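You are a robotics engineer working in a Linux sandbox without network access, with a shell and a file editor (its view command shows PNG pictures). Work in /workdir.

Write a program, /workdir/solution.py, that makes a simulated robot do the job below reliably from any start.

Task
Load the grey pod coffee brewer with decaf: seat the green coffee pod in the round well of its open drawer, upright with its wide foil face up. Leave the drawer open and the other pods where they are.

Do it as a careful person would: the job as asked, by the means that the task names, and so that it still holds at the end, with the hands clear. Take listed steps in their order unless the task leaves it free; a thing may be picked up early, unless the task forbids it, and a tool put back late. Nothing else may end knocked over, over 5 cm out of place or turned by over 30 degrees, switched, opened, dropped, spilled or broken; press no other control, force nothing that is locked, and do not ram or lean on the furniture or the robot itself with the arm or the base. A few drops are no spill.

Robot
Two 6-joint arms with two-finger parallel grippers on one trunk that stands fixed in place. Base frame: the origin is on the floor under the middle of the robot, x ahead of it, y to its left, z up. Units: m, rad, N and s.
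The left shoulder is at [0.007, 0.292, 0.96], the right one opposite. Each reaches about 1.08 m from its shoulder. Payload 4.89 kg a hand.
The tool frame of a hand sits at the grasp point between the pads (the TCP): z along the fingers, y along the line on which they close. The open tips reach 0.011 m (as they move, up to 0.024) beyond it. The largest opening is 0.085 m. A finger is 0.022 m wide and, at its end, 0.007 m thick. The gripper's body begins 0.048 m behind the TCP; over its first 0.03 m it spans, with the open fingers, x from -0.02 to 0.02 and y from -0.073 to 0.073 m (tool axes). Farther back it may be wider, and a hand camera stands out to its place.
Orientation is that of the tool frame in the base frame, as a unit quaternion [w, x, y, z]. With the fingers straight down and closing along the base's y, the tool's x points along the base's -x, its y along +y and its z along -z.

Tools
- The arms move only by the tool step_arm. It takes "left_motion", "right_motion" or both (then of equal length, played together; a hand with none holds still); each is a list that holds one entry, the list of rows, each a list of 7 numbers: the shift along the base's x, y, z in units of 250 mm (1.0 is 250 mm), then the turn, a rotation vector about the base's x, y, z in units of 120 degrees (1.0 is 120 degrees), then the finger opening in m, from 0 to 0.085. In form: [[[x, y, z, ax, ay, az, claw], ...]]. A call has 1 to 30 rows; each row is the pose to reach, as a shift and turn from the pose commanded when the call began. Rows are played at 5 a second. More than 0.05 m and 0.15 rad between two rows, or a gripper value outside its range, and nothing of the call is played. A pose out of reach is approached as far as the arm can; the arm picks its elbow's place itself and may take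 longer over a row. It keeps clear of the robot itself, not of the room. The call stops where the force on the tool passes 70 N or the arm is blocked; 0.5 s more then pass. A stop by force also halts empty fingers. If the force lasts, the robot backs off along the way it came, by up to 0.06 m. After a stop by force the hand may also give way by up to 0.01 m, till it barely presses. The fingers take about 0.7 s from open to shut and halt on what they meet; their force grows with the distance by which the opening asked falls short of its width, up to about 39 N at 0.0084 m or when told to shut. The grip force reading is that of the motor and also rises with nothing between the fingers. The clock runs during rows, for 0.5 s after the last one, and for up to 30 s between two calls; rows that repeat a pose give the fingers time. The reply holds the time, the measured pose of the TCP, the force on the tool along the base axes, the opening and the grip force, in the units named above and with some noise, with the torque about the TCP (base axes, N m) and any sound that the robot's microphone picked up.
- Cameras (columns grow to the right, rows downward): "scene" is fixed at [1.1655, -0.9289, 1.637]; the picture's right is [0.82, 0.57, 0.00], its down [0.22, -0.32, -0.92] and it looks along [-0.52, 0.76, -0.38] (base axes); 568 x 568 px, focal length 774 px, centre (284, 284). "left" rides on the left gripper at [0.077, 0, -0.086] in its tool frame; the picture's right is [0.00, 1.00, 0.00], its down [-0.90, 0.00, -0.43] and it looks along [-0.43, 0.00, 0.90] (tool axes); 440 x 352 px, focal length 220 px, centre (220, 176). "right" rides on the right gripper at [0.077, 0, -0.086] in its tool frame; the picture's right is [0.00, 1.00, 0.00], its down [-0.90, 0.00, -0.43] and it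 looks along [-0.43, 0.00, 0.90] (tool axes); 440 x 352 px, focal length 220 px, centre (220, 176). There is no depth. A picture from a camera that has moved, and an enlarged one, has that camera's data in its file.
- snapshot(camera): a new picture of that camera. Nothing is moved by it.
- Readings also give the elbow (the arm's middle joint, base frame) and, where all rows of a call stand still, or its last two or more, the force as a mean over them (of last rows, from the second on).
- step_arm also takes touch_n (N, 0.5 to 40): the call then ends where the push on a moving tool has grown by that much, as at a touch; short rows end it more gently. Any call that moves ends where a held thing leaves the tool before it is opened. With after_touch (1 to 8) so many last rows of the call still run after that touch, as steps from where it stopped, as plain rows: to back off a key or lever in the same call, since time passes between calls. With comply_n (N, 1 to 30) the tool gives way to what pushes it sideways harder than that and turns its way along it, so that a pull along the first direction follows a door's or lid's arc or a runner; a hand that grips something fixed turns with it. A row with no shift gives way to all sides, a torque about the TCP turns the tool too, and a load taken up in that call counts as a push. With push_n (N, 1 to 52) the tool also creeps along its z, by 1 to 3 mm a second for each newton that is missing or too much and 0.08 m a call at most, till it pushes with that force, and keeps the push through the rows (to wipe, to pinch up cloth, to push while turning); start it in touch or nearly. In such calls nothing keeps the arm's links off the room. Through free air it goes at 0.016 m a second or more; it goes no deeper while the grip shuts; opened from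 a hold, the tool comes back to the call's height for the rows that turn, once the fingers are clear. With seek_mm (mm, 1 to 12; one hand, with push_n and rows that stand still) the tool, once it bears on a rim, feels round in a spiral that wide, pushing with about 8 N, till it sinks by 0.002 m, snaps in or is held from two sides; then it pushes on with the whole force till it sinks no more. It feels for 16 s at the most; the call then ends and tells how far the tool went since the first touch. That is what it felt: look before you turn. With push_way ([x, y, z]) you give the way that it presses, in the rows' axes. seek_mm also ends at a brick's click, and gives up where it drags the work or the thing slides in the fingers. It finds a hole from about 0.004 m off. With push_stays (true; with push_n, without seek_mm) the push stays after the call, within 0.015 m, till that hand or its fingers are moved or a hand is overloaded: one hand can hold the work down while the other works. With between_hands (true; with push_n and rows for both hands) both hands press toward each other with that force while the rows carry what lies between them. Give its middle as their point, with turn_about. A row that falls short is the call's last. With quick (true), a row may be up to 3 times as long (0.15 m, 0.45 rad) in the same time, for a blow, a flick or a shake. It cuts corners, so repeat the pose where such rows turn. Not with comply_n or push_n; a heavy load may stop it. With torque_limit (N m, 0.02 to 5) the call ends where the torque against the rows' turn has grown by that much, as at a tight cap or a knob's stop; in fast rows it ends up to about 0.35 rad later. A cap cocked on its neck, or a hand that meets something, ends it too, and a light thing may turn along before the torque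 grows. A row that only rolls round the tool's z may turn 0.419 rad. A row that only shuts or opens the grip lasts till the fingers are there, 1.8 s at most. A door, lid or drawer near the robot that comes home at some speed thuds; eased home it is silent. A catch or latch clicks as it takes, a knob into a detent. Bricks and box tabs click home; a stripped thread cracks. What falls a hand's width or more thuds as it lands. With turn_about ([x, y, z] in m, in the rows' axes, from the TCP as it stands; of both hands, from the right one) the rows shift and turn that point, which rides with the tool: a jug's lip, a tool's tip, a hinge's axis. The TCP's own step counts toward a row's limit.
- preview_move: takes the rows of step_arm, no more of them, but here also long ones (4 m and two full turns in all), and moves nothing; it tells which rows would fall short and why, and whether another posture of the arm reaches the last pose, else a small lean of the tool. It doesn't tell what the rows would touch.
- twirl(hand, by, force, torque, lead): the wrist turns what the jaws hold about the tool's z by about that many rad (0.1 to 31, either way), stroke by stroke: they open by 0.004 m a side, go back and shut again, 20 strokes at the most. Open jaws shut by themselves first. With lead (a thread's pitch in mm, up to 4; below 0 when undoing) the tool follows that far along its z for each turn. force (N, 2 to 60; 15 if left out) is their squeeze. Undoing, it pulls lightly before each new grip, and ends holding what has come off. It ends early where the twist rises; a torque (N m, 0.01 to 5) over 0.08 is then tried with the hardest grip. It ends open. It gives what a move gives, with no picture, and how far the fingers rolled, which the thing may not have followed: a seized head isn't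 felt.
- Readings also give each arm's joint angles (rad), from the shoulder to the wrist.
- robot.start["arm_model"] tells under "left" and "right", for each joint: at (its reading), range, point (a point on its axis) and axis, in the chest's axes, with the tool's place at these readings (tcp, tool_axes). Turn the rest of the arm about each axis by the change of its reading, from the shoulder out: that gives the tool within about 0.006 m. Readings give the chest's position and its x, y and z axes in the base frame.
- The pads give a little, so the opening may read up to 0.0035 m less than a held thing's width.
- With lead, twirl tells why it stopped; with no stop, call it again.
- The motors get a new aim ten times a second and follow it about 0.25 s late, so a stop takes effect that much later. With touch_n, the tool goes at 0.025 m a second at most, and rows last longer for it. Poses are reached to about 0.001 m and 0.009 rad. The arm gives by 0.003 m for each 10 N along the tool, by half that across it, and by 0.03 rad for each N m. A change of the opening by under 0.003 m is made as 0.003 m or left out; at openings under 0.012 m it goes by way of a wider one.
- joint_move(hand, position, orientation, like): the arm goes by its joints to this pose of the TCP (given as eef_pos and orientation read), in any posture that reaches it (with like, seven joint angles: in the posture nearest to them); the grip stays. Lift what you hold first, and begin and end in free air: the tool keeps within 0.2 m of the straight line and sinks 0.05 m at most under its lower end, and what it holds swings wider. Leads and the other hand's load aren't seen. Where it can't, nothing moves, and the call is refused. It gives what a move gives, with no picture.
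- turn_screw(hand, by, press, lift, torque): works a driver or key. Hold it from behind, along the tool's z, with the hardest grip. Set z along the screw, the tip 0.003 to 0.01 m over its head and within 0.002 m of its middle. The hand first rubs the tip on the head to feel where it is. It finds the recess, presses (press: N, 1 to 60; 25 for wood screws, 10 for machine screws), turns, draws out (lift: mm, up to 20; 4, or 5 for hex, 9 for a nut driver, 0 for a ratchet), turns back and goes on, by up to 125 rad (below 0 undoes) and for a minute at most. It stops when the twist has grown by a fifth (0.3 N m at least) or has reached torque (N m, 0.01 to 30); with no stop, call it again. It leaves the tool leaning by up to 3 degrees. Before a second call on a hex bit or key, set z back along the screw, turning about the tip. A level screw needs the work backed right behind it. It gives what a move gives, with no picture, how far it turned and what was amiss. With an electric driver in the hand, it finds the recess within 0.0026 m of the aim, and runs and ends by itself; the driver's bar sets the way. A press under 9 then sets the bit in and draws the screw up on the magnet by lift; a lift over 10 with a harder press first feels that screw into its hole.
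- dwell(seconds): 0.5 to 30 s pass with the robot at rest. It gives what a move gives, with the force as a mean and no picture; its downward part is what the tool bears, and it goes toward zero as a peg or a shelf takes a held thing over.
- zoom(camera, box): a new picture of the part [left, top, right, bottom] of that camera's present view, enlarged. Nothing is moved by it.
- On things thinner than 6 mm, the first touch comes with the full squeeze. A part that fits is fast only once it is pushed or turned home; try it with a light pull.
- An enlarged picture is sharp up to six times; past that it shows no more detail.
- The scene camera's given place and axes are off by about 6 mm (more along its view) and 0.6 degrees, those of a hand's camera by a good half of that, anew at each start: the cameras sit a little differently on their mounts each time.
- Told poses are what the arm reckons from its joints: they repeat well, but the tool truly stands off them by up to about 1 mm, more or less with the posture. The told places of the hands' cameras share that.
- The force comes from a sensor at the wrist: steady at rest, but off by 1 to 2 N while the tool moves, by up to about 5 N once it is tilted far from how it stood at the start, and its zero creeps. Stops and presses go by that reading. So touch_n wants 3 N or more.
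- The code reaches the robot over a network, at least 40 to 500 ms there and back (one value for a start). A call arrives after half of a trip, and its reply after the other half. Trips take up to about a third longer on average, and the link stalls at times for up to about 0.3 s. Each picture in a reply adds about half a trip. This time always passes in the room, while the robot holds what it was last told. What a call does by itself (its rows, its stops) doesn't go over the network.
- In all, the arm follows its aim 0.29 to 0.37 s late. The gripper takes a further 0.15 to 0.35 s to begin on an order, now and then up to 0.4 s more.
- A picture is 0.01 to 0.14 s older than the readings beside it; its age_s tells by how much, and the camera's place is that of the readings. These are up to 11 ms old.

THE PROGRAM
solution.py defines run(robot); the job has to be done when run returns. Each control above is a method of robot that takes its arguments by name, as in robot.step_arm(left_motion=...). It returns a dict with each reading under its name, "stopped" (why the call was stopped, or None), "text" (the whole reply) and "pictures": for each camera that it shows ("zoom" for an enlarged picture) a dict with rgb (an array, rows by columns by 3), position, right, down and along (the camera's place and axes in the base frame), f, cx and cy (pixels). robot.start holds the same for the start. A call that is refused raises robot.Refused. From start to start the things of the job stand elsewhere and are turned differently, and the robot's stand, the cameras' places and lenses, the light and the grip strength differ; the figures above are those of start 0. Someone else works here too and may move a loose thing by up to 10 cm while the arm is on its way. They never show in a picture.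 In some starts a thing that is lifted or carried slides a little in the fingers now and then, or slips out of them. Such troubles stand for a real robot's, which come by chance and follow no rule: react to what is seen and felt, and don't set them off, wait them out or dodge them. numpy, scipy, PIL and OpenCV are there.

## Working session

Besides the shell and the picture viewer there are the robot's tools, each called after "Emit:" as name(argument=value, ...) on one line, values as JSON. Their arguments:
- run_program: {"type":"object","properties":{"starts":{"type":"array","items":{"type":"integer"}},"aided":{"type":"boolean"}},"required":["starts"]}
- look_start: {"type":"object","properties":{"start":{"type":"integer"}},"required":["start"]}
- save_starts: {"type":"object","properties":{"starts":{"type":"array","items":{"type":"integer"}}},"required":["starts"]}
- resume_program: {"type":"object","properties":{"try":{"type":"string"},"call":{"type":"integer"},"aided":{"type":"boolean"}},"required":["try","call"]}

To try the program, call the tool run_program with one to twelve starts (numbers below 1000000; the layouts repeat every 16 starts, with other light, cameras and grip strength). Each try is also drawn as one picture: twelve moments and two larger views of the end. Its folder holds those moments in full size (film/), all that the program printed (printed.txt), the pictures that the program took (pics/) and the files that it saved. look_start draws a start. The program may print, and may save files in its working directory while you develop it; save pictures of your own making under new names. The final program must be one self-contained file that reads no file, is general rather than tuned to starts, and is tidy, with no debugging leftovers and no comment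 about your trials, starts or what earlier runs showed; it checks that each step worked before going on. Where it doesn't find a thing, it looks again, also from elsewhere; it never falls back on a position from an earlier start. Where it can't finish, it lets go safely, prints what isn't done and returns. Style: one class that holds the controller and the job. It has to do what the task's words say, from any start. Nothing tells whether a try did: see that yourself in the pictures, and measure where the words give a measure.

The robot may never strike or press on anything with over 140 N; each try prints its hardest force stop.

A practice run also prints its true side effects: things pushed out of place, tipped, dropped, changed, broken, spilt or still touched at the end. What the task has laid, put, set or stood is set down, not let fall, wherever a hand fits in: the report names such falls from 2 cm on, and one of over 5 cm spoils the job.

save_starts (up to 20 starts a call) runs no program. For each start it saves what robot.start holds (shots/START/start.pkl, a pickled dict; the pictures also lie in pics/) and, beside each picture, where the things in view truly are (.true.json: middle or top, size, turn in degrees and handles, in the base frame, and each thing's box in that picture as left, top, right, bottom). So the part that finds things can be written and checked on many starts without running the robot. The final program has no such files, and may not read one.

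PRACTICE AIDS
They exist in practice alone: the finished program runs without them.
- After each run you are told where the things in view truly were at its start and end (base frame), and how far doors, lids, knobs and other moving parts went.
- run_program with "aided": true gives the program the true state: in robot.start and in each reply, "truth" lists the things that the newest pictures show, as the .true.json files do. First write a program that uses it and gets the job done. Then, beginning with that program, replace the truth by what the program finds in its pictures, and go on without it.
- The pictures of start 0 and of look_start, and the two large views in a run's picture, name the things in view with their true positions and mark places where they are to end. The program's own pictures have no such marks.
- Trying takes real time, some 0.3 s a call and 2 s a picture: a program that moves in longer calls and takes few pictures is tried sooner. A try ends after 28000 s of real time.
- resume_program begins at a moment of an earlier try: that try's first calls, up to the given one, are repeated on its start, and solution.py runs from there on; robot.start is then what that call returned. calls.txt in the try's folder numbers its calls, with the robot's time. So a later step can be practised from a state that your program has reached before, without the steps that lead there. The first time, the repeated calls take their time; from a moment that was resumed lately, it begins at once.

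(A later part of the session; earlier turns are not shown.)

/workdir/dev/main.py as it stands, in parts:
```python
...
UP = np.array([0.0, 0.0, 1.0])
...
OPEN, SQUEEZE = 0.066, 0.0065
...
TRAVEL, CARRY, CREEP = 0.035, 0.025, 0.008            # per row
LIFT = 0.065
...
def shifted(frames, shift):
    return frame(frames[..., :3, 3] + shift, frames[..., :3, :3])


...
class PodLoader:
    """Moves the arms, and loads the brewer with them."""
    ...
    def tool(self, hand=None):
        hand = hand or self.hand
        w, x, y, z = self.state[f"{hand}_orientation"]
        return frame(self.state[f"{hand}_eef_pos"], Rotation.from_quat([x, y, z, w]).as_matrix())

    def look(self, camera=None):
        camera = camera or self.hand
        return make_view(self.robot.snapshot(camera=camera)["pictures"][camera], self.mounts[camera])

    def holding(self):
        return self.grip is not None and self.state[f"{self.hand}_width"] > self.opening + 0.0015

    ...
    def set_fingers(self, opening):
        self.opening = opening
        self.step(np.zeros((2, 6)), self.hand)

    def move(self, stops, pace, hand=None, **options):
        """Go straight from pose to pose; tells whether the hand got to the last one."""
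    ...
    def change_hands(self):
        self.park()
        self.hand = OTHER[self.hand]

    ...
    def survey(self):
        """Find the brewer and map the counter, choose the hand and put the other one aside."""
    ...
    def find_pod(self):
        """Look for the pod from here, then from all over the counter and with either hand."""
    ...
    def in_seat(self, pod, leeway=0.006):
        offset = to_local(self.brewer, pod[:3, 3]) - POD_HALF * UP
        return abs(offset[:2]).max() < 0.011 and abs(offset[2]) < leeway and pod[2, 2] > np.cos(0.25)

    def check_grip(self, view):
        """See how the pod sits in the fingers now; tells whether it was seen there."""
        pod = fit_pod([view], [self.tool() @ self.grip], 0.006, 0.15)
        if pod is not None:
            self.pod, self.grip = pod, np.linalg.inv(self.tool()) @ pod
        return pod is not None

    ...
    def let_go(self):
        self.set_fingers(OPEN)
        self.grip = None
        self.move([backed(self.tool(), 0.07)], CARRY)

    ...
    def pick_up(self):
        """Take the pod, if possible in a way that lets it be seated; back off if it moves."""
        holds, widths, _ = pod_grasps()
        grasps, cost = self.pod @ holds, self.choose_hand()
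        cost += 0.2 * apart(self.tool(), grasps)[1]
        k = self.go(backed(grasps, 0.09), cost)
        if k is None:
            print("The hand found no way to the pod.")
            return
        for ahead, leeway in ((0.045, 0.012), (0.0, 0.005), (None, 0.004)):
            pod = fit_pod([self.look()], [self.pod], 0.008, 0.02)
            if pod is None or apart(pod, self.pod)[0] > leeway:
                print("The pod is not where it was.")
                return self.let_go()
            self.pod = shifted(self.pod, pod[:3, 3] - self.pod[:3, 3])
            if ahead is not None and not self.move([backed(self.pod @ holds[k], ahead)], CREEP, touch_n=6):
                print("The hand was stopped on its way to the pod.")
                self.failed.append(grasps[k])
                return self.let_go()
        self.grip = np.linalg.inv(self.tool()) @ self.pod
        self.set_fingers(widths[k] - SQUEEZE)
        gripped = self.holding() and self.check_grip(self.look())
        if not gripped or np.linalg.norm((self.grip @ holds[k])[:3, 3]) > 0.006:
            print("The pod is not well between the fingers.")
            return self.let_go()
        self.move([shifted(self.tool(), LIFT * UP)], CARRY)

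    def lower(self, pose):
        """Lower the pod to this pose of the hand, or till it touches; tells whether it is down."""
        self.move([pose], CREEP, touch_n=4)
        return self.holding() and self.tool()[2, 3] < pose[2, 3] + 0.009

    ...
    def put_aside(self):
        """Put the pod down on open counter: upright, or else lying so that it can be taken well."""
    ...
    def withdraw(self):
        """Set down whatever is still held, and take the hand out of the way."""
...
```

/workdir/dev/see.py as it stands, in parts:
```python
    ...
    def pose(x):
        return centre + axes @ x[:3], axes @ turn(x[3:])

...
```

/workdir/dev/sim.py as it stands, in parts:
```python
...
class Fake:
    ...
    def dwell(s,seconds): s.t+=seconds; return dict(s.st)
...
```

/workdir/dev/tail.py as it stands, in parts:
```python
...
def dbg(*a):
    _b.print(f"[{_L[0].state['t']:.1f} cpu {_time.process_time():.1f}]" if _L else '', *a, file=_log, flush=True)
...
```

```bash
cd /workdir && python3 dev/lg.py 16 | sed -e 's/\] */]/g' -e 's/pod\[/\n[/g' | cut -c1-120; grep -n "TRUE" runs/016_start42/log.txt | tail -3 | cut -c1-200; grep -B8 -A3 "left the tool" runs/016_start42/log.txt | tail -14 | cut -c1-170
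```

```text
start27 [105.3 cpu 11.8 low0.71 brewer 0.44 [0.634 0.118 1.179]23.4 brewer 0.51 [0.636 0.116 1.179]23.7 
[ 0.371 -0.44 0.938]1/0.8 SLIP@1.016  other LOST 6 0.043 0.0385
start42 [696.9 cpu 64.1 low0.51 brewer 0.64 [0.636 0.067 1.183]23.7 
[ 0.545 -0.238 0.941]2/0.81 miss0.25 The pod is not where it was. 
[ 0.55 -0.149 0.94 ]2/0.82 SLIP@1.017  other LOST 6 0.0441 0.0389 
[ 0.5 -0.105 0.94 ]81/0.7 SLIP@1.011  A LOST 5 0.0441 0.038 
[ 0.444 -0.023 0.941]1/0.82  other held 14 0.0435 0.0435 
[0.442 0.04 0.938]80/0.63  B held 9 0.0432 0.0432 
[0.44 0.036 0.939]83/0.66 SLIP@1.015  C LOST 5 0.0415 0.0339 
[0.545 0.065 0.94 ]83/0.63 SLIP@1.013  other LOST 2 0.0383 0.0383 
[0.545 0.065 0.94 ]2/0.87  other held 12 0.0441 0.0441 
[0.445 0.044 0.938]79/0.62  A held 8 0.0447 0.0447 
[0.444 0.041 0.938]81/0.64  B held 8 0.0432 0.0432 
[0.442 0.038 0.937]81/0.65 SLIP@1.017  C LOST 2 0.0325 0.0325 
[0.359 0.078 0.941]179/0.71 noroute  other held 11 0.0409 0.0397 
[0.43 0.034 0.939]80/0.61  A held 8 0.0432 0.0432 
[0.443 0.035 0.939]81/0.75 SLIP@1.01  B LOST 2 0.0383 0.0383 
[0.344 0.137 0.941]179/0.7  other held 14 0.0415 0.0391 
[0.427 0.049 0.938]80/0.62  C held 9 0.042 0.0403 
[0.44 0.039 0.94 ]82/0.71  A held 8 0.0435 0.0435 
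[0.442 0.04 0.938]78/0.54 SLIP@1.014  B LOST 5 0.0432 0.0383
358:[602.7 cpu 60.1]   fit_pod 1 [0.442 0.04  0.941] z:(hd 149 pol 82) xz -0.99 0.82 pic 157 TRUE [0.442, 0.04, 0.94] tilt 82
360:[605.9 cpu 60.1]   fit_pod 1 [0.442 0.038 0.94 ] z:(hd 150 pol 82) xz -0.99 0.76 pic 158 TRUE [0.441, 0.039, 0.939] tilt 82
362:[608.0 cpu 60.2]   fit_pod 1 [0.444 0.037 0.999] z:(hd 149 pol 85) xz -1.00 0.69 pic 159 TRUE [0.441, 0.039, 1.004] tilt 82
[464.1 cpu 48.4] measure_pod [0.346 0.153 0.94 ]
--
[599.2 cpu 60.0]   step r 6 [0.392 0.067 0.979] z:(hd -29 pol 133) xz 0.73 w 0.0661 g 0.1 q [ 1.   0.4  1.8  2.2  2.4 -1.6] 
[599.2 cpu 60.0]   fit_pod 1 [0.442 0.04  0.941] z:(hd 149 pol 81) xz -0.99 0.86 pic 156 TRUE [0.442, 0.04, 0.94] tilt 82
[602.7 cpu 60.0]   step r 6 [0.421 0.051 0.947] z:(hd -29 pol 133) xz 0.73 w 0.0661 g 0.1 q [ 1.   0.4  1.8  2.3  2.4 -1.7] 
[602.7 cpu 60.1]   fit_pod 1 [0.442 0.04  0.941] z:(hd 149 pol 82) xz -0.99 0.82 pic 157 TRUE [0.442, 0.04, 0.94] tilt 82
[605.9 cpu 60.1]   step r 2 [0.422 0.05  0.947] z:(hd -29 pol 133) xz 0.73 w 0.0432 g 17.2 q [ 1.   0.4  1.8  2.3  2.4 -1.7] 
[605.9 cpu 60.1]   fit_pod 1 [0.442 0.038 0.94 ] z:(hd 150 pol 82) xz -0.99 0.76 pic 158 TRUE [0.441, 0.039, 0.939] tilt 82
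[608.0 cpu 60.1]   step r 3 [0.422 0.05  1.012] z:(hd -29 pol 133) xz 0.73 w 0.0432 g 16.6 q [ 1.   0.3  1.8  2.2  2.4 -1.7] 
[608.0 cpu 60.2]   fit_pod 1 [0.444 0.037 0.999] z:(hd 149 pol 85) xz -1.00 0.69 pic 159 TRUE [0.441, 0.039, 1.004] tilt 82
[611.8 cpu 60.7]   step r 8 [0.417 0.033 1.014] z:(hd 14 pol 136) xz 0.70 w 0.0383 g 0.0 q [ 0.8  0.1  2.1  3.   2.  -2.7] stopped in row 8 (right hand): the held thing l
[611.8 cpu 60.7] RES B LOST 5 0.0432 0.0383
[613.6 cpu 60.7] find_pod right [1.    0.017 0.   ] 0.9185172078281874
[621.9 cpu 61.0]   step r 25 [0.36  0.11  1.199] z:(hd -44 pol 136) xz -0.38 w 0.0664 g 0.0 q [1.1 0.4 1.  1.2 2.3 1. ] 
```

View /workdir/runs/016_start42/film.png

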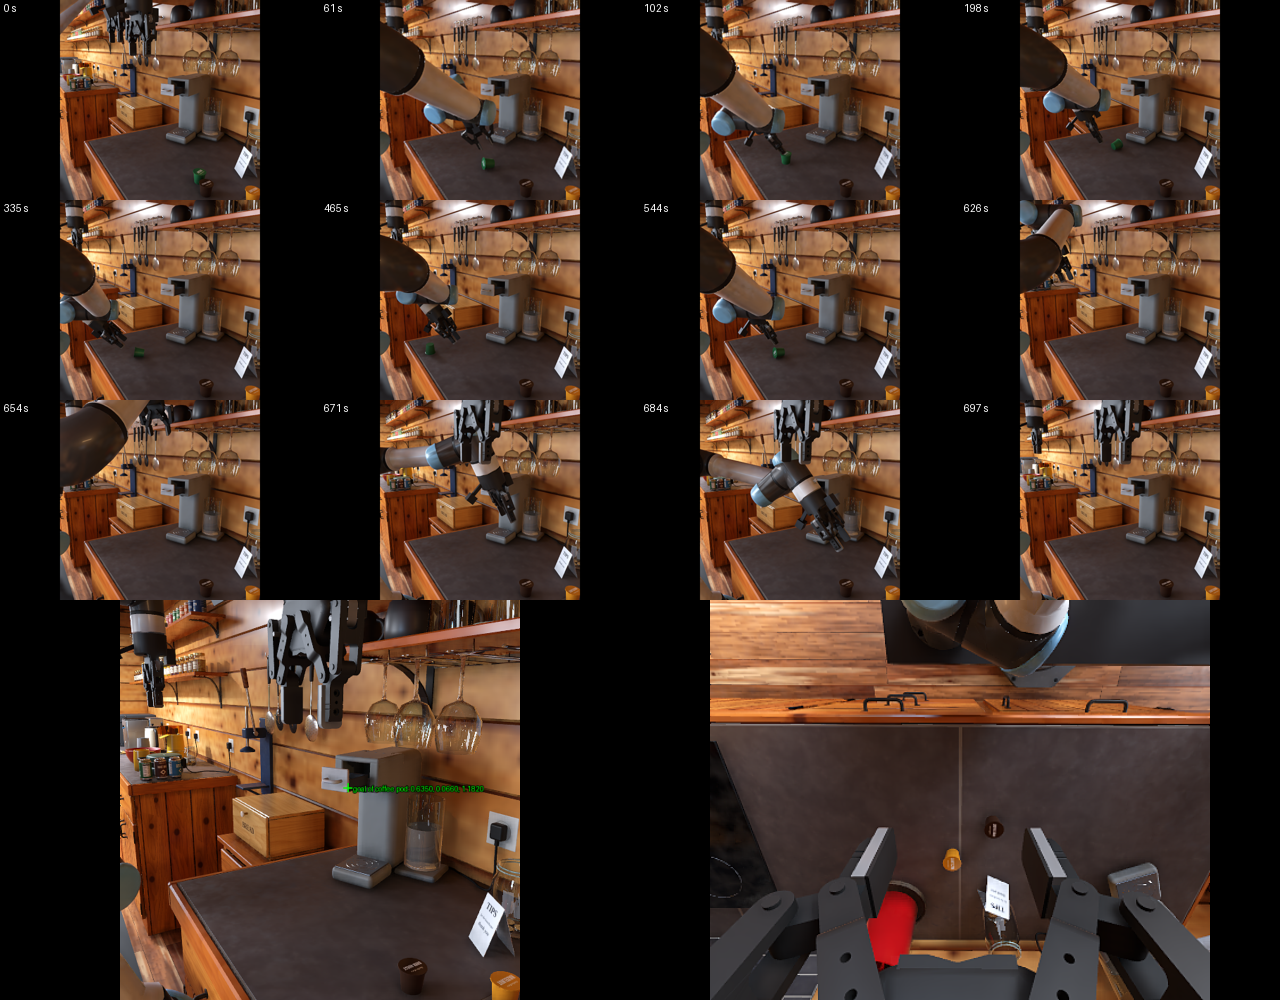

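```bash
cd /workdir && cat > dev/stress3.py <<'EOF'

def run(robot):
    s = PodLoader(robot); s.survey(); lost = None
    s.holding = lambda: s.grip is not None and s.state[f"{s.hand}_width"] > s.opening + 0.0006
    globals()['print'] = lambda *a: dbg('PRINT', *a)
    order = np.random.default_rng(int(abs(robot.start['left_eef_pos'][1]) * 1e4)).permutation(3)
    try:
        for k in range(24):
            s.find_pod()
            if lost is not None: dbg('RES', 'flung', round(100 * np.linalg.norm(s.pod[:2, 3] - lost[:2])), int(np.degrees(np.arccos(s.pod[2, 2])))); lost = None
            name = 'up' if s.pod[2, 2] > .5 else 'ly' if s.pod[2, 2] > -.5 else 'ov'
            sq = (0.003, 0.0065, 0.003)[order[k % 3]]; globals()['SQUEEZE'] = sq
            s.pick_up()
            if s.grip is None: continue
            t0 = s.state['t']; w = s.state[s.hand + '_width']; g = s.state[s.hand + '_grip_force']
            if s.holding():
                if name == 'up':
                    top = s.tool(); mid = shifted(top, np.r_[0.52, -0.06, top[2, 3]] - top[:3, 3])
                    s.move([mid, shifted(mid, [0, 0.05, 0]), shifted(mid, [0, -0.05, 0]), mid], 0.015)
                    if s.holding(): s.check_grip(s.look()); s.lower(shifted(mid, -(LIFT + .002) * UP))
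                    if s.holding(): s.let_go()
                else:
                    s.handy_spot = lambda: np.r_[0.48, -0.1, s.counter]
                    s.put_aside()
            ok = s.grip is None
            dbg('RES', name, sq, 'held' if ok else 'LOST', round(s.state['t'] - t0 + 1.5), w, g)
            if s.holding(): s.withdraw()
            if not ok:
                lost = (s.tool() @ s.grip)[:3, 3] if s.grip is not None else None
                s.grip, s.opening = None, OPEN; s.state = robot.dwell(seconds=1.0)
    except RuntimeError as e: dbg('RES', e)
EOF
cat dev/main.py dev/tail.py dev/stress3.py > solution.py
```

```text
(no output)
```

Emit:
run_program(starts=[42,38,1,2])

```text
start 42: the program ran to its end; ended at 796 s after 462 calls; force stops 0; side effects: none; picture: runs/017_start42/film.png
truly, at the start (base frame, m): coffee pod middle [0.544, -0.238, 0.94], turned -167.0 degrees; pod seat top [0.635, 0.066, 1.182], turned -66.0 degrees; pod drawer middle [0.616, 0.058, 1.194], slid to 0.085 (shut 0.0, open 0.085); wine glass middle [0.722, 0.05, 1.373], turned 180.0 degrees; large cup button middle [0.674, 0.153, 1.203], slid to -0.0 (shut 0.0, open 0.004); wine glass middle [0.715, -0.06, 1.373], turned 180.0 degrees; wine glass middle [0.725, -0.17, 1.373], turned 180.0 degrees; small cup button middle [0.706, 0.167, 1.203], slid to -0.0 (shut 0.0, open 0.004); stoneware mug middle [0.76, -0.004, 1.546], turned -30.0 degrees; stoneware mug middle [0.763, 0.183, 1.546], turned -80.0 degrees; drinking glass middle [0.715, -0.24, 1.56], turned 180.0 degrees; drinking glass middle [0.725, -0.125, 1.56], turned 180.0 degrees
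truly, at the end (base frame, m): coffee pod middle [0.518, -0.06, 0.94], turned -104.0 degrees; coffee pod middle [0.518, -0.3, 0.94], turned 180.0 degrees; pod drawer middle [0.616, 0.058, 1.194], slid to 0.085 (shut 0.0, open 0.085); coffee drawer middle [0.486, 0.002, 0.747], slid to 0.0 (shut 0.0, open 0.42); tent card middle [0.735, -0.285, 0.968], turned -118.0 degrees; large cup button middle [0.674, 0.153, 1.203], slid to -0.0 (shut 0.0, open 0.004); small cup button middle [0.706, 0.167, 1.203], slid to -0.0 (shut 0.0, open 0.004); coffee pod middle [0.618, -0.4, 0.94], turned 180.0 degrees; coin middle [0.808, -0.266, 0.927], turned 180.0 degrees; tip jar middle [0.825, -0.265, 0.99], turned 180.0 degrees; brewer water tank middle [0.874, 0.047, 1.033], turned -66.0 degrees; wine glass middle [0.715, -0.06, 1.373], turned 180.0 degrees; coin middle [0.833, -0.25, 0.927], turned 180.0 degrees; pod coffee brewer middle [0.819, 0.087, 1.082], turned -66.0 degrees; coin middle [0.834, -0.28, 0.927], turned 180.0 degrees; wine glass middle [0.722, 0.05, 1.373], turned 180.0 degrees
truly, parts that move: pod drawer slides from 0 (shut) to 85 (open) mm: 85 at the start, 85 to 85 on the way, 85 at the end; large cup button slides from 0 (shut) to 4 (open) mm: -0 at the start, -0 to -0 on the way, -0 at the end; small cup button slides from 0 (shut) to 4 (open) mm: -0 at the start, -0 to -0 on the way, -0 at the end; coffee drawer slides from 0 (shut) to 420 (open) mm: 0 at the start, 0 to 0 on the way, 0 at the end

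start 38: the program ran to its end; ended at 636 s after 482 calls; force stops 0; side effects: none; picture: runs/017_start38/film.png
truly, at the start (base frame, m): coffee pod middle [0.539, -0.146, 0.94], turned -131.0 degrees; pod drawer middle [0.616, 0.108, 1.194], slid to 0.085 (shut 0.0, open 0.085); wine glass middle [0.725, -0.12, 1.373], turned 180.0 degrees; large cup button middle [0.674, 0.203, 1.203], slid to -0.0 (shut 0.0, open 0.004); wine glass middle [0.722, 0.1, 1.373], turned 180.0 degrees; wine glass middle [0.715, -0.01, 1.373], turned 180.0 degrees; small cup button middle [0.706, 0.217, 1.203], slid to -0.0 (shut 0.0, open 0.004); drinking glass middle [0.715, -0.19, 1.56], turned 180.0 degrees; drinking glass middle [0.725, -0.075, 1.56], turned 180.0 degrees; stoneware mug middle [0.76, 0.046, 1.546], turned -30.0 degrees; stoneware mug middle [0.763, 0.233, 1.546], turned -80.0 degrees
truly, at the end (base frame, m): coffee pod middle [0.517, -0.059, 0.94], turned 142.0 degrees; pod seat top [0.635, 0.116, 1.182], turned -66.0 degrees; coffee pod middle [0.638, -0.25, 0.94], turned 180.0 degrees; pod drawer middle [0.616, 0.108, 1.194], slid to 0.085 (shut 0.0, open 0.085); coffee drawer middle [0.486, 0.052, 0.747], slid to 0.0 (shut 0.0, open 0.42); tent card middle [0.735, -0.235, 0.968], turned -118.0 degrees; large cup button middle [0.674, 0.203, 1.203], slid to -0.0 (shut 0.0, open 0.004); coin middle [0.808, -0.216, 0.927], turned 180.0 degrees; tip jar middle [0.825, -0.215, 0.99], turned 180.0 degrees; coin middle [0.833, -0.2, 0.927], turned 180.0 degrees; coffee pod middle [0.738, -0.35, 0.94], turned 180.0 degrees; coin middle [0.834, -0.23, 0.927], turned 180.0 degrees; wine glass middle [0.715, -0.01, 1.373], turned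 180.0 degrees; brewer water tank middle [0.874, 0.097, 1.033], turned -66.0 degrees; wine glass middle [0.725, -0.12, 1.373], turned 180.0 degrees; pod coffee brewer middle [0.819, 0.137, 1.082], turned -66.0 degrees
truly, parts that move: pod drawer slides from 0 (shut) to 85 (open) mm: 85 at the start, 85 to 85 on the way, 85 at the end; large cup button slides from 0 (shut) to 4 (open) mm: -0 at the start, -0 to -0 on the way, -0 at the end; small cup button slides from 0 (shut) to 4 (open) mm: -0 at the start, -0 to -0 on the way, -0 at the end; coffee drawer slides from 0 (shut) to 420 (open) mm: 0 at the start, 0 to 0 on the way, 0 at the end

start 1: the program crashed; ended at 71 s after 49 calls; force stops 0; side effects: none; picture: runs/017_start1/film.png
truly, at the start (base frame, m): coffee pod middle [0.47, -0.201, 0.94], turned 60.0 degrees; pod seat top [0.635, 0.066, 1.182], turned -66.0 degrees; pod drawer middle [0.616, 0.058, 1.194], slid to 0.085 (shut 0.0, open 0.085); wine glass middle [0.722, 0.05, 1.373], turned 180.0 degrees; large cup button middle [0.674, 0.153, 1.203], slid to -0.0 (shut 0.0, open 0.004); wine glass middle [0.715, -0.06, 1.373], turned 180.0 degrees; small cup button middle [0.706, 0.167, 1.203], slid to -0.0 (shut 0.0, open 0.004); wine glass middle [0.725, -0.17, 1.373], turned 180.0 degrees; drinking glass middle [0.715, -0.24, 1.56], turned 180.0 degrees; stoneware mug middle [0.76, -0.004, 1.546], turned -30.0 degrees; drinking glass middle [0.725, -0.125, 1.56], turned 180.0 degrees; stoneware mug middle [0.763, 0.183, 1.546], turned -80.0 degrees; drinking glass middle [0.715, -0.36, 1.56], turned 180.0 degrees
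truly, at the end (base frame, m): coffee pod middle [0.53, -0.055, 0.94], turned -26.0 degrees; pod seat top [0.635, 0.066, 1.182], turned -66.0 degrees; pod drawer middle [0.616, 0.058, 1.194], slid to 0.085 (shut 0.0, open 0.085); large cup button middle [0.674, 0.153, 1.203], slid to -0.0 (shut 0.0, open 0.004); small cup button middle [0.706, 0.167, 1.203], slid to -0.0 (shut 0.0, open 0.004); wine glass middle [0.715, -0.06, 1.373], turned 180.0 degrees; tent card middle [0.735, -0.285, 0.968], turned -118.0 degrees; coffee pod middle [0.45, -0.414, 0.94], turned 180.0 degrees; wine glass middle [0.722, 0.05, 1.373], turned 180.0 degrees; wine glass middle [0.725, -0.17, 1.373], turned 180.0 degrees; pod coffee brewer middle [0.819, 0.087, 1.082], turned -66.0 degrees; brewer water tank middle [0.874, 0.047, 1.033], turned -66.0 degrees
truly, parts that move: pod drawer slides from 0 (shut) to 85 (open) mm: 85 at the start, 85 to 85 on the way, 85 at the end; large cup button slides from 0 (shut) to 4 (open) mm: -0 at the start, -0 to -0 on the way, -0 at the end; small cup button slides from 0 (shut) to 4 (open) mm: -0 at the start, -0 to -0 on the way, -0 at the end
solution.py:974: RuntimeWarning: invalid value encountered in arccos
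  if lost is not None: dbg('RES', 'flung', round(100 * np.linalg.norm(s.pod[:2, 3] - lost[:2])), int(np.degrees(np.arccos(s.pod[2, 2])))); lost = None
Traceback (most recent call last):
  File "solution.py", line 974, in run
    if lost is not None: dbg('RES', 'flung', round(100 * np.linalg.norm(s.pod[:2, 3] - lost[:2])), int(np.degrees(np.arccos(s.pod[2, 2])))); lost = None
                                                                                                   ~~~^^^^^^^^^^^^^^^^^^^^^^^^^^^^^^^^^^^^
ValueError: cannot convert float NaN to integer

start 2: the program crashed; ended at 43 s after 33 calls; force stops 0; side effects: none; picture: runs/017_start2/film.png
truly, at the start (base frame, m): coffee pod middle [0.474, -0.077, 0.94], turned 60.0 degrees; pod seat top [0.635, 0.166, 1.182], turned -66.0 degrees; pod drawer middle [0.616, 0.158, 1.194], slid to 0.085 (shut 0.0, open 0.085); wine glass middle [0.725, -0.07, 1.373], turned 180.0 degrees; wine glass middle [0.715, 0.04, 1.373], turned 180.0 degrees; wine glass middle [0.722, 0.15, 1.373], turned 180.0 degrees; large cup button middle [0.674, 0.253, 1.203], slid to -0.0 (shut 0.0, open 0.004); drinking glass middle [0.715, -0.14, 1.56], turned 180.0 degrees; drinking glass middle [0.725, -0.025, 1.56], turned 180.0 degrees; drinking glass middle [0.715, -0.26, 1.56], turned 180.0 degrees; small cup button middle [0.706, 0.267, 1.203], slid to -0.0 (shut 0.0, open 0.004); coffee pod middle [0.33, -0.2, 0.94], turned 180.0 degrees; stoneware mug middle [0.76, 0.096, 1.546], turned -30.0 degrees
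truly, at the end (base frame, m): coffee pod middle [0.421, -0.128, 0.94], turned 165.0 degrees; pod seat top [0.635, 0.166, 1.182], turned -66.0 degrees; coffee pod middle [0.33, -0.2, 0.94], turned 180.0 degrees; coffee pod middle [0.43, -0.3, 0.94], turned 180.0 degrees; pod drawer middle [0.616, 0.158, 1.194], slid to 0.085 (shut 0.0, open 0.085); tent card middle [0.735, -0.185, 0.968], turned -118.0 degrees; large cup button middle [0.674, 0.253, 1.203], slid to -0.0 (shut 0.0, open 0.004)
truly, parts that move: pod drawer slides from 0 (shut) to 85 (open) mm: 85 at the start, 85 to 85 on the way, 85 at the end; large cup button slides from 0 (shut) to 4 (open) mm: -0 at the start, -0 to -0 on the way, -0 at the end; small cup button slides from 0 (shut) to 4 (open) mm: -0 at the start, -0 to -0 on the way, -0 at the end
solution.py:974: RuntimeWarning: invalid value encountered in arccos
  if lost is not None: dbg('RES', 'flung', round(100 * np.linalg.norm(s.pod[:2, 3] - lost[:2])), int(np.degrees(np.arccos(s.pod[2, 2])))); lost = None
Traceback (most recent call last):
  File "solution.py", line 974, in run
    if lost is not None: dbg('RES', 'flung', round(100 * np.linalg.norm(s.pod[:2, 3] - lost[:2])), int(np.degrees(np.arccos(s.pod[2, 2])))); lost = None
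                                                                                                   ~~~^^^^^^^^^^^^^^^^^^^^^^^^^^^^^^^^^^^^
ValueError: cannot convert float NaN to integer
```

```bash
cd /workdir && for d in runs/017_*; do echo $d; grep -E "RES|PRINT" $d/log.txt | sed -e 's/.*RES //' -e 's/.*PRINT //' | tr '\n' ';' | sed -e 's/0\.0//g' -e 's/held/ok/g'; echo; done
```

```text
runs/017_start1
up 065 ok 16 436 18.3;up 03 LOST 2 424 0.1;
runs/017_start2
up 03 LOST 5 444 17.7;
runs/017_start38
up 03 ok 13 428 2.0;up 03 ok 12 428 3.2;up 065 ok 12 432 20.3;up 03 ok 12 428 0.8;up 03 ok 12 428 2.9;up 065 ok 12 428 19.9;up 03 ok 12 428 0.5;up 03 ok 12 428 3.3;up 065 ok 12 428 2;up 03 ok 11 428 0.1;up 03 ok 11 432 3.0;up 065 ok 12 428 19.6;up 03 ok 12 428 0.6;up 03 ok 12 428 2.8;up 065 ok 12 428 20.1;up 03 ok 12 428 1.5;up 03 ok 12 428 2.8;up 065 ok 11 428 20.1;up 03 ok 12 428 2.9;up 03 ok 12 428 1.2;up 065 LOST 2 375 ;flung 11 180;ov 03 ok 12 407 20.1;ly 03 ok 11 444 20.1;up 065 ok 12 444 19.9;
runs/017_start42
The pod is not where it was.;up 03 ok 17 444 18.0;up 03 ok 14 444 16.5;up 065 ok 14 444 20.8;up 03 ok 13 435 3.0;up 03 LOST 2 42 ;flung 0 0;up 065 ok 14 435 7.9;up 03 ok 14 435 3.5;up 03 ok 14 435 3.1;up 065 LOST 6 435 20.5;flung 8 82;ly 03 LOST 3 441 18.4;flung 11 82;ly 03 ok 14 432 1.4;ly 065 ok 14 432 21.8;up 03 ok 14 432 2.6;up 03 ok 13 432 1.0;up 065 ok 13 432 16.7;up 03 ok 14 429 3.7;up 03 ok 13 429 1.0;up 065 LOST 6 429 16.5;flung 4 0;up 03 ok 14 444 16.5;up 03 LOST 5 444 19.4;flung 5 0;up 065 ok 14 429 21.0;up 03 ok 13 429 1.1;up 03 ok 14 429 2.7;
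```

```bash
cd /workdir && cat > dev/stress4.py <<'EOF'

def run(robot):
    s = PodLoader(robot); s.survey()
    globals()['print'] = lambda *a: dbg('PRINT', *a)
    rng = np.random.default_rng(int(abs(robot.start['left_eef_pos'][1]) * 1e4))
    if LEFT(s):
        s.change_hands(); s.choose_hand = s.grasp_costs
    low = s.lower; drops = [0, True]
    def lower(pose):
        if pose[2, 3] < 1.15 or not drops[1]: return low(pose)
        off = np.array([rng.uniform(-0.003, 0.022), rng.uniform(-0.016, 0.016), rng.uniform(0.035, 0.065)])
        s.move([shifted(pose, 0.06 * UP), shifted(pose, s.brewer[:3, :3] @ off)], CARRY)
        s.set_fingers(0.06); drops[0] += 1; drops[1] = False; dbg('RES', '\nDROP', (off * 1e3).round()); s.opening = OPEN
        return False
    s.lower = lower
    try:
        for k in range(16):
            s.find_pod()
            loc = np.linalg.inv(s.brewer) @ s.pod
            dbg('RES', 'at', (loc[:3, 3] * 1e3).round(), (loc[:3, 2]).round(1))
            if s.in_seat(s.pod): dbg('RES', 'SEATED'); drops[1] = True
            s.pick_up()
            for carry in (s.seat_pod, s.seat_pod, s.put_aside, s.put_aside):
                if s.holding(): carry()
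            if s.holding(): raise RuntimeError('no place')
            if s.grip is not None:
                s.grip, s.opening = None, OPEN; s.state = robot.dwell(seconds=1.0)
    except RuntimeError as e: dbg('RES', e)
    s.withdraw()
LEFT = lambda s: s.brewer[0, 3] > 0.66 and s.brewer[1, 3] < 0.09
EOF
cat dev/main.py dev/tail.py dev/stress4.py > solution.py
```

```text
(no output)
```

Emit:
run_program(starts=[35,46,40], aided=true)

```text
start 35: the program ran to its end; ended at 196 s after 122 calls; force stops 0; side effects: none; picture: runs/018_start35/film.png
truly, at the start (base frame, m): coffee pod middle [0.674, -0.094, 0.94], turned -155.0 degrees; pod seat top [0.685, 0.116, 1.182], turned -66.0 degrees; pod drawer middle [0.666, 0.108, 1.194], slid to 0.085 (shut 0.0, open 0.085); wine glass middle [0.775, -0.12, 1.373], turned 180.0 degrees; wine glass middle [0.772, 0.1, 1.373], turned 180.0 degrees; wine glass middle [0.765, -0.01, 1.373], turned 180.0 degrees; large cup button middle [0.724, 0.203, 1.203], slid to -0.0 (shut 0.0, open 0.004)
truly, at the end (base frame, m): coffee pod middle [0.685, 0.123, 1.202], turned 174.0 degrees; pod seat top [0.686, 0.117, 1.182], turned -66.0 degrees
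truly, parts that move: pod drawer slides from 0 (shut) to 85 (open) mm: 85 at the start, 84.3 to 85 on the way, 84.3 at the end; large cup button slides from 0 (shut) to 4 (open) mm: -0 at the start, -0 to -0 on the way, -0 at the end; small cup button slides from 0 (shut) to 4 (open) mm: -0 at the start, -0 to -0 on the way, -0 at the end

start 46: the program ran to its end; ended at 185 s after 147 calls; force stops 0; side effects: none; picture: runs/018_start46/film.png
truly, at the start (base frame, m): coffee pod middle [0.482, 0.024, 0.94], turned 14.0 degrees; pod seat top [0.685, 0.066, 1.182], turned -66.0 degrees; pod drawer middle [0.666, 0.058, 1.194], slid to 0.085 (shut 0.0, open 0.085); wine glass middle [0.765, -0.06, 1.373], turned 180.0 degrees; large cup button middle [0.724, 0.153, 1.203], slid to -0.0 (shut 0.0, open 0.004)
truly, at the end (base frame, m): coffee pod middle [0.679, 0.068, 1.202], turned 93.0 degrees; pod seat top [0.686, 0.067, 1.182], turned -66.0 degrees
truly, parts that move: pod drawer slides from 0 (shut) to 85 (open) mm: 85 at the start, 84.7 to 85 on the way, 84.7 at the end; large cup button slides from 0 (shut) to 4 (open) mm: -0 at the start, -0 to -0 on the way, -0 at the end; small cup button slides from 0 (shut) to 4 (open) mm: -0 at the start, -0 to -0 on the way, -0 at the end; coffee drawer slides from 0 (shut) to 420 (open) mm: 0 at the start, 0 to 0 on the way, 0 at the end

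start 40: the program ran to its end; ended at 315 s after 261 calls; force stops 0; side effects: none; picture: runs/018_start40/film.png
truly, at the start (base frame, m): coffee pod middle [0.705, -0.187, 0.94], turned 157.0 degrees; pod seat top [0.72, 0.178, 1.182], turned -21.0 degrees; large cup button middle [0.686, 0.267, 1.203], slid to -0.0 (shut 0.0, open 0.004); pod drawer middle [0.713, 0.159, 1.194], slid to 0.085 (shut 0.0, open 0.085); small cup button middle [0.699, 0.3, 1.203], slid to -0.0 (shut 0.0, open 0.004); wine glass middle [0.793, 0.228, 1.373], turned -135.0 degrees
truly, at the end (base frame, m): coffee pod middle [0.719, 0.174, 1.211], turned 20.0 degrees; pod seat top [0.72, 0.179, 1.182], turned -21.0 degrees
truly, parts that move: large cup button slides from 0 (shut) to 4 (open) mm: -0 at the start, -0 to -0 on the way, -0 at the end; pod drawer slides from 0 (shut) to 85 (open) mm: 85 at the start, 84.5 to 85 on the way, 84.5 at the end; small cup button slides from 0 (shut) to 4 (open) mm: -0 at the start, -0 to -0 on the way, -0 at the end; coffee drawer slides from 0 (shut) to 420 (open) mm: 0 at the start, 0 to 0 on the way, 0 at the end
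```

```bash
cd /workdir && for d in runs/018_*; do echo; echo $d; grep -E "RES|PRINT|DROP|fit_pod 2|leant|out of reach|no route" $d/log.txt | sed -e 's/.*RES //' -e 's/.*PRINT //' -e 's/.*fit_pod 2 None/None/' -e 's/.*fit_pod 2.*xz [-0-9.]*//' -e 's/pic [0-9]* TRUE//' -e 's/.*no route.*/nr/' -e 's/  */ /g' -e 's/\. / /g' -e 's/The hand found no way to the pod./NOWAY/' | uniq -c | sed 's/^ *1 //' | tr '\n' ';' | cut -c1-1500; done
```

```text
runs/018_start35
 0.79 [0.674, -0.094, 0.94] tilt 0;at [ 89 189 -242.] [ 0 -0 1.];;DROP [22 6 52.]; 0.67 [0.685, 0.123, 1.202] tilt 0;at [-4 -6 20.] [ 0 -0 1.];SEATED;NOWAY; 0.67 [0.685, 0.123, 1.202] tilt 0;at [-4 -6 20.] [ 0 -0 1.];SEATED;NOWAY; 0.65 [0.685, 0.123, 1.202] tilt 0;at [-4 -6 20.] [ 0 -0 1.];SEATED;NOWAY; 0.6 [0.685, 0.123, 1.202] tilt 0;at [-4 -6 20.] [ 0 -0 1.];SEATED;NOWAY; 0.62 [0.685, 0.123, 1.202] tilt 0;at [-4 -6 20.] [ 0 -0 1.];SEATED;NOWAY; 0.63 [0.685, 0.123, 1.202] tilt 0;at [-4 -6 20.] [ 0 -0 1.];SEATED;NOWAY; 0.65 [0.685, 0.123, 1.202] tilt 0;at [-4 -6 20.] [ 0 -0 1.];SEATED;NOWAY; 0.65 [0.685, 0.123, 1.202] tilt 0;at [-4 -6 20.] [ 0 -0 1.];SEATED;NOWAY; 0.63 [0.685, 0.123, 1.202] tilt 0;at [-4 -6 20.] [ 0 -0 1.];SEATED;NOWAY; 0.62 [0.685, 0.123, 1.202] tilt 0;at [-4 -6 20.] [ 0 -0 1.];SEATED;NOWAY; 0.67 [0.685, 0.123, 1.202] tilt 0;at [-4 -6 20.] [ 0 -0 1.];SEATED;NOWAY; 0.61 [0.685, 0.123, 1.202] tilt 0;at [-4 -6 20.] [ 0 -0 1.];SEATED;NOWAY; 0.6 [0.685, 0.123, 1.202] tilt 0;at [-4 -6 20.] [ 0 -0 1.];SEATED;NOWAY; 0.65 [0.685, 0.123, 1.202] tilt 0;at [-4 -6 20.] [ 0 -0 1.];SEATED;NOWAY; 0.61 [0.685, 0.123, 1.202] tilt 0;at [-4 -6 20.] [ 0 -0 1.];SEATED;NOWAY;

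runs/018_start40
 0.77 [0.705, -0.187, 0.94] tilt 0;at [ 341 128 -242.] [-0 0 1.];;DROP [ 9 -9 37.];None 0.37 [0.719, 0.174, 1.211] tilt 123;None 0.45 [0.719, 0.174, 1.211] tilt 123;None 0.36 [0.719, 0.174, 1.211] tilt 123; 0.51 [0.719, 0.174, 1.211] tilt 123;at [ 4 0 27.] [-0.8 -0.2 -0.5];NOWAY;None 0.36 [0.719, 0.174, 1.211] tilt 123; 0.52 [0.719, 0.174, 1.211] tilt 123;at [ 5 0 27.] [-0.8 -0.2 -0.5];NOWAY;None 0.38 [0.719, 0.174, 1.211] tilt 123;None 0.44 [0.719, 0.174, 1.211] tilt 123;None 0.38 [0.719, 0.174, 1.211] tilt 123; 0.51 [0.719, 0.174, 1.211] tilt 123;at [ 4 0 27.] [-0.8 -0.2 -0.5];NOWAY;None 0.4 [0.719, 0.174, 1.211] tilt 123; 0.51 [0.719, 0.174, 1.211] tilt 123;at [ 11 -11 37.] [-0.8 0.3 -0.6];NOWAY;None 0.38 [0.719, 0.174, 1.211] tilt 123; 0.54 [0.719, 0.174, 1.211] tilt 123;at [ 5 -0 28.] [-0.8 -0.2 -0.5];NOWAY;None 0.39 [0.719, 0.174, 1.211] tilt 123;None 0.47 [0.719, 0.174, 1.211] tilt 123;None 0.41 [0.719, 0.174, 1.211] tilt 123; 0.53 [0.719, 0.174, 1.211] tilt 123;at [ 4 0 27.] [-0.8 -0.2 -0.5];NOWAY;None 0.37 [0.719, 0.174, 1.211] tilt 123;None 0.48 [0.719, 0.174, 1.211] tilt 123;None 0.39 [0.719, 0.174, 1.211] tilt 123; 0.54 [0.719, 0.174, 1.211] tilt 123;at [ 5 0 28.] [-0.8 -0.2 -0.5];NOWAY;None 0.41 [0.719, 0.174, 1.211] tilt 123;None 0.43 [0.719, 0.174, 1.211] tilt 123;None 0.39 [0.719, 0.174, 1.211] tilt 123; 0.51 [0.719, 0.174, 1.211] tilt 123;at [ 11 -11 37.] [-0.8 0.3 -0.6];NOWAY;None 0.4 [0.719, 0.174, 1.211] tilt 123; 0.51 [0.719, 0.174, 1.211] tilt 123;at [ 5

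runs/018_start46
 0.79 [0.482, 0.024, 0.94] tilt 0;at [ 203 -41 -239.] [0 0 1.];;DROP [21 1 59.];None 0.45 [0.679, 0.068, 1.202] tilt 82;None 0.48 [0.679, 0.068, 1.202] tilt 82;None 0.45 [0.679, 0.068, 1.202] tilt 82; 0.56 [0.679, 0.068, 1.202] tilt 82;at [ 5 -8 29.] [-1 -0.1 0.1];NOWAY;None 0.42 [0.679, 0.068, 1.202] tilt 82; 0.52 [0.679, 0.068, 1.202] tilt 82;at [ 6 -8 21.] [-1 -0 0.1];NOWAY;None 0.42 [0.679, 0.068, 1.202] tilt 82; 0.53 [0.679, 0.068, 1.202] tilt 82;at [ 6 -8 22.] [-1 -0 0.1];NOWAY;None 0.44 [0.679, 0.068, 1.202] tilt 82; 0.51 [0.679, 0.068, 1.202] tilt 82;at [ 5 -8 21.] [-1 -0 0.1];NOWAY;None 0.44 [0.679, 0.068, 1.202] tilt 82; 0.52 [0.679, 0.068, 1.202] tilt 82;at [ 6 -9 23.] [-1 -0 0.1];NOWAY;None 0.42 [0.679, 0.068, 1.202] tilt 82;None 0.48 [0.679, 0.068, 1.202] tilt 82;None 0.4 [0.679, 0.068, 1.202] tilt 82; 0.51 [0.679, 0.068, 1.202] tilt 82;at [ 6 -7 22.] [-1 -0.1 0.1];NOWAY;None 0.43 [0.679, 0.068, 1.202] tilt 82; 0.51 [0.679, 0.068, 1.202] tilt 82;at [ 6 -8 21.] [-1 -0 0.1];NOWAY;None 0.4 [0.679, 0.068, 1.202] tilt 82; 0.52 [0.679, 0.068, 1.202] tilt 82;at [ 6 -9 23.] [-1 -0 0.1];NOWAY;None 0.43 [0.679, 0.068, 1.202] tilt 82; 0.52 [0.679, 0.068, 1.202] tilt 82;at [ 6 -8 21.] [-1 -0 0.1];NOWAY;None 0.44 [0.679, 0.068, 1.202] tilt 82; 0.51 [0.679, 0.068, 1.202] tilt 82;at [ 6 -5 21.] [-1 -0 0.1];NOWAY;None 0.44 [0.679, 0.068, 1.202] tilt 82; 0.52 [0.679, 0.068, 1.202] tilt 82;at [ 6 -8 21.] [-1 -0 0.1];NOWAY;None 0.41 [0.679, 0.068, 1.202] tilt 82; 0.51 [0.679, 0.068
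```

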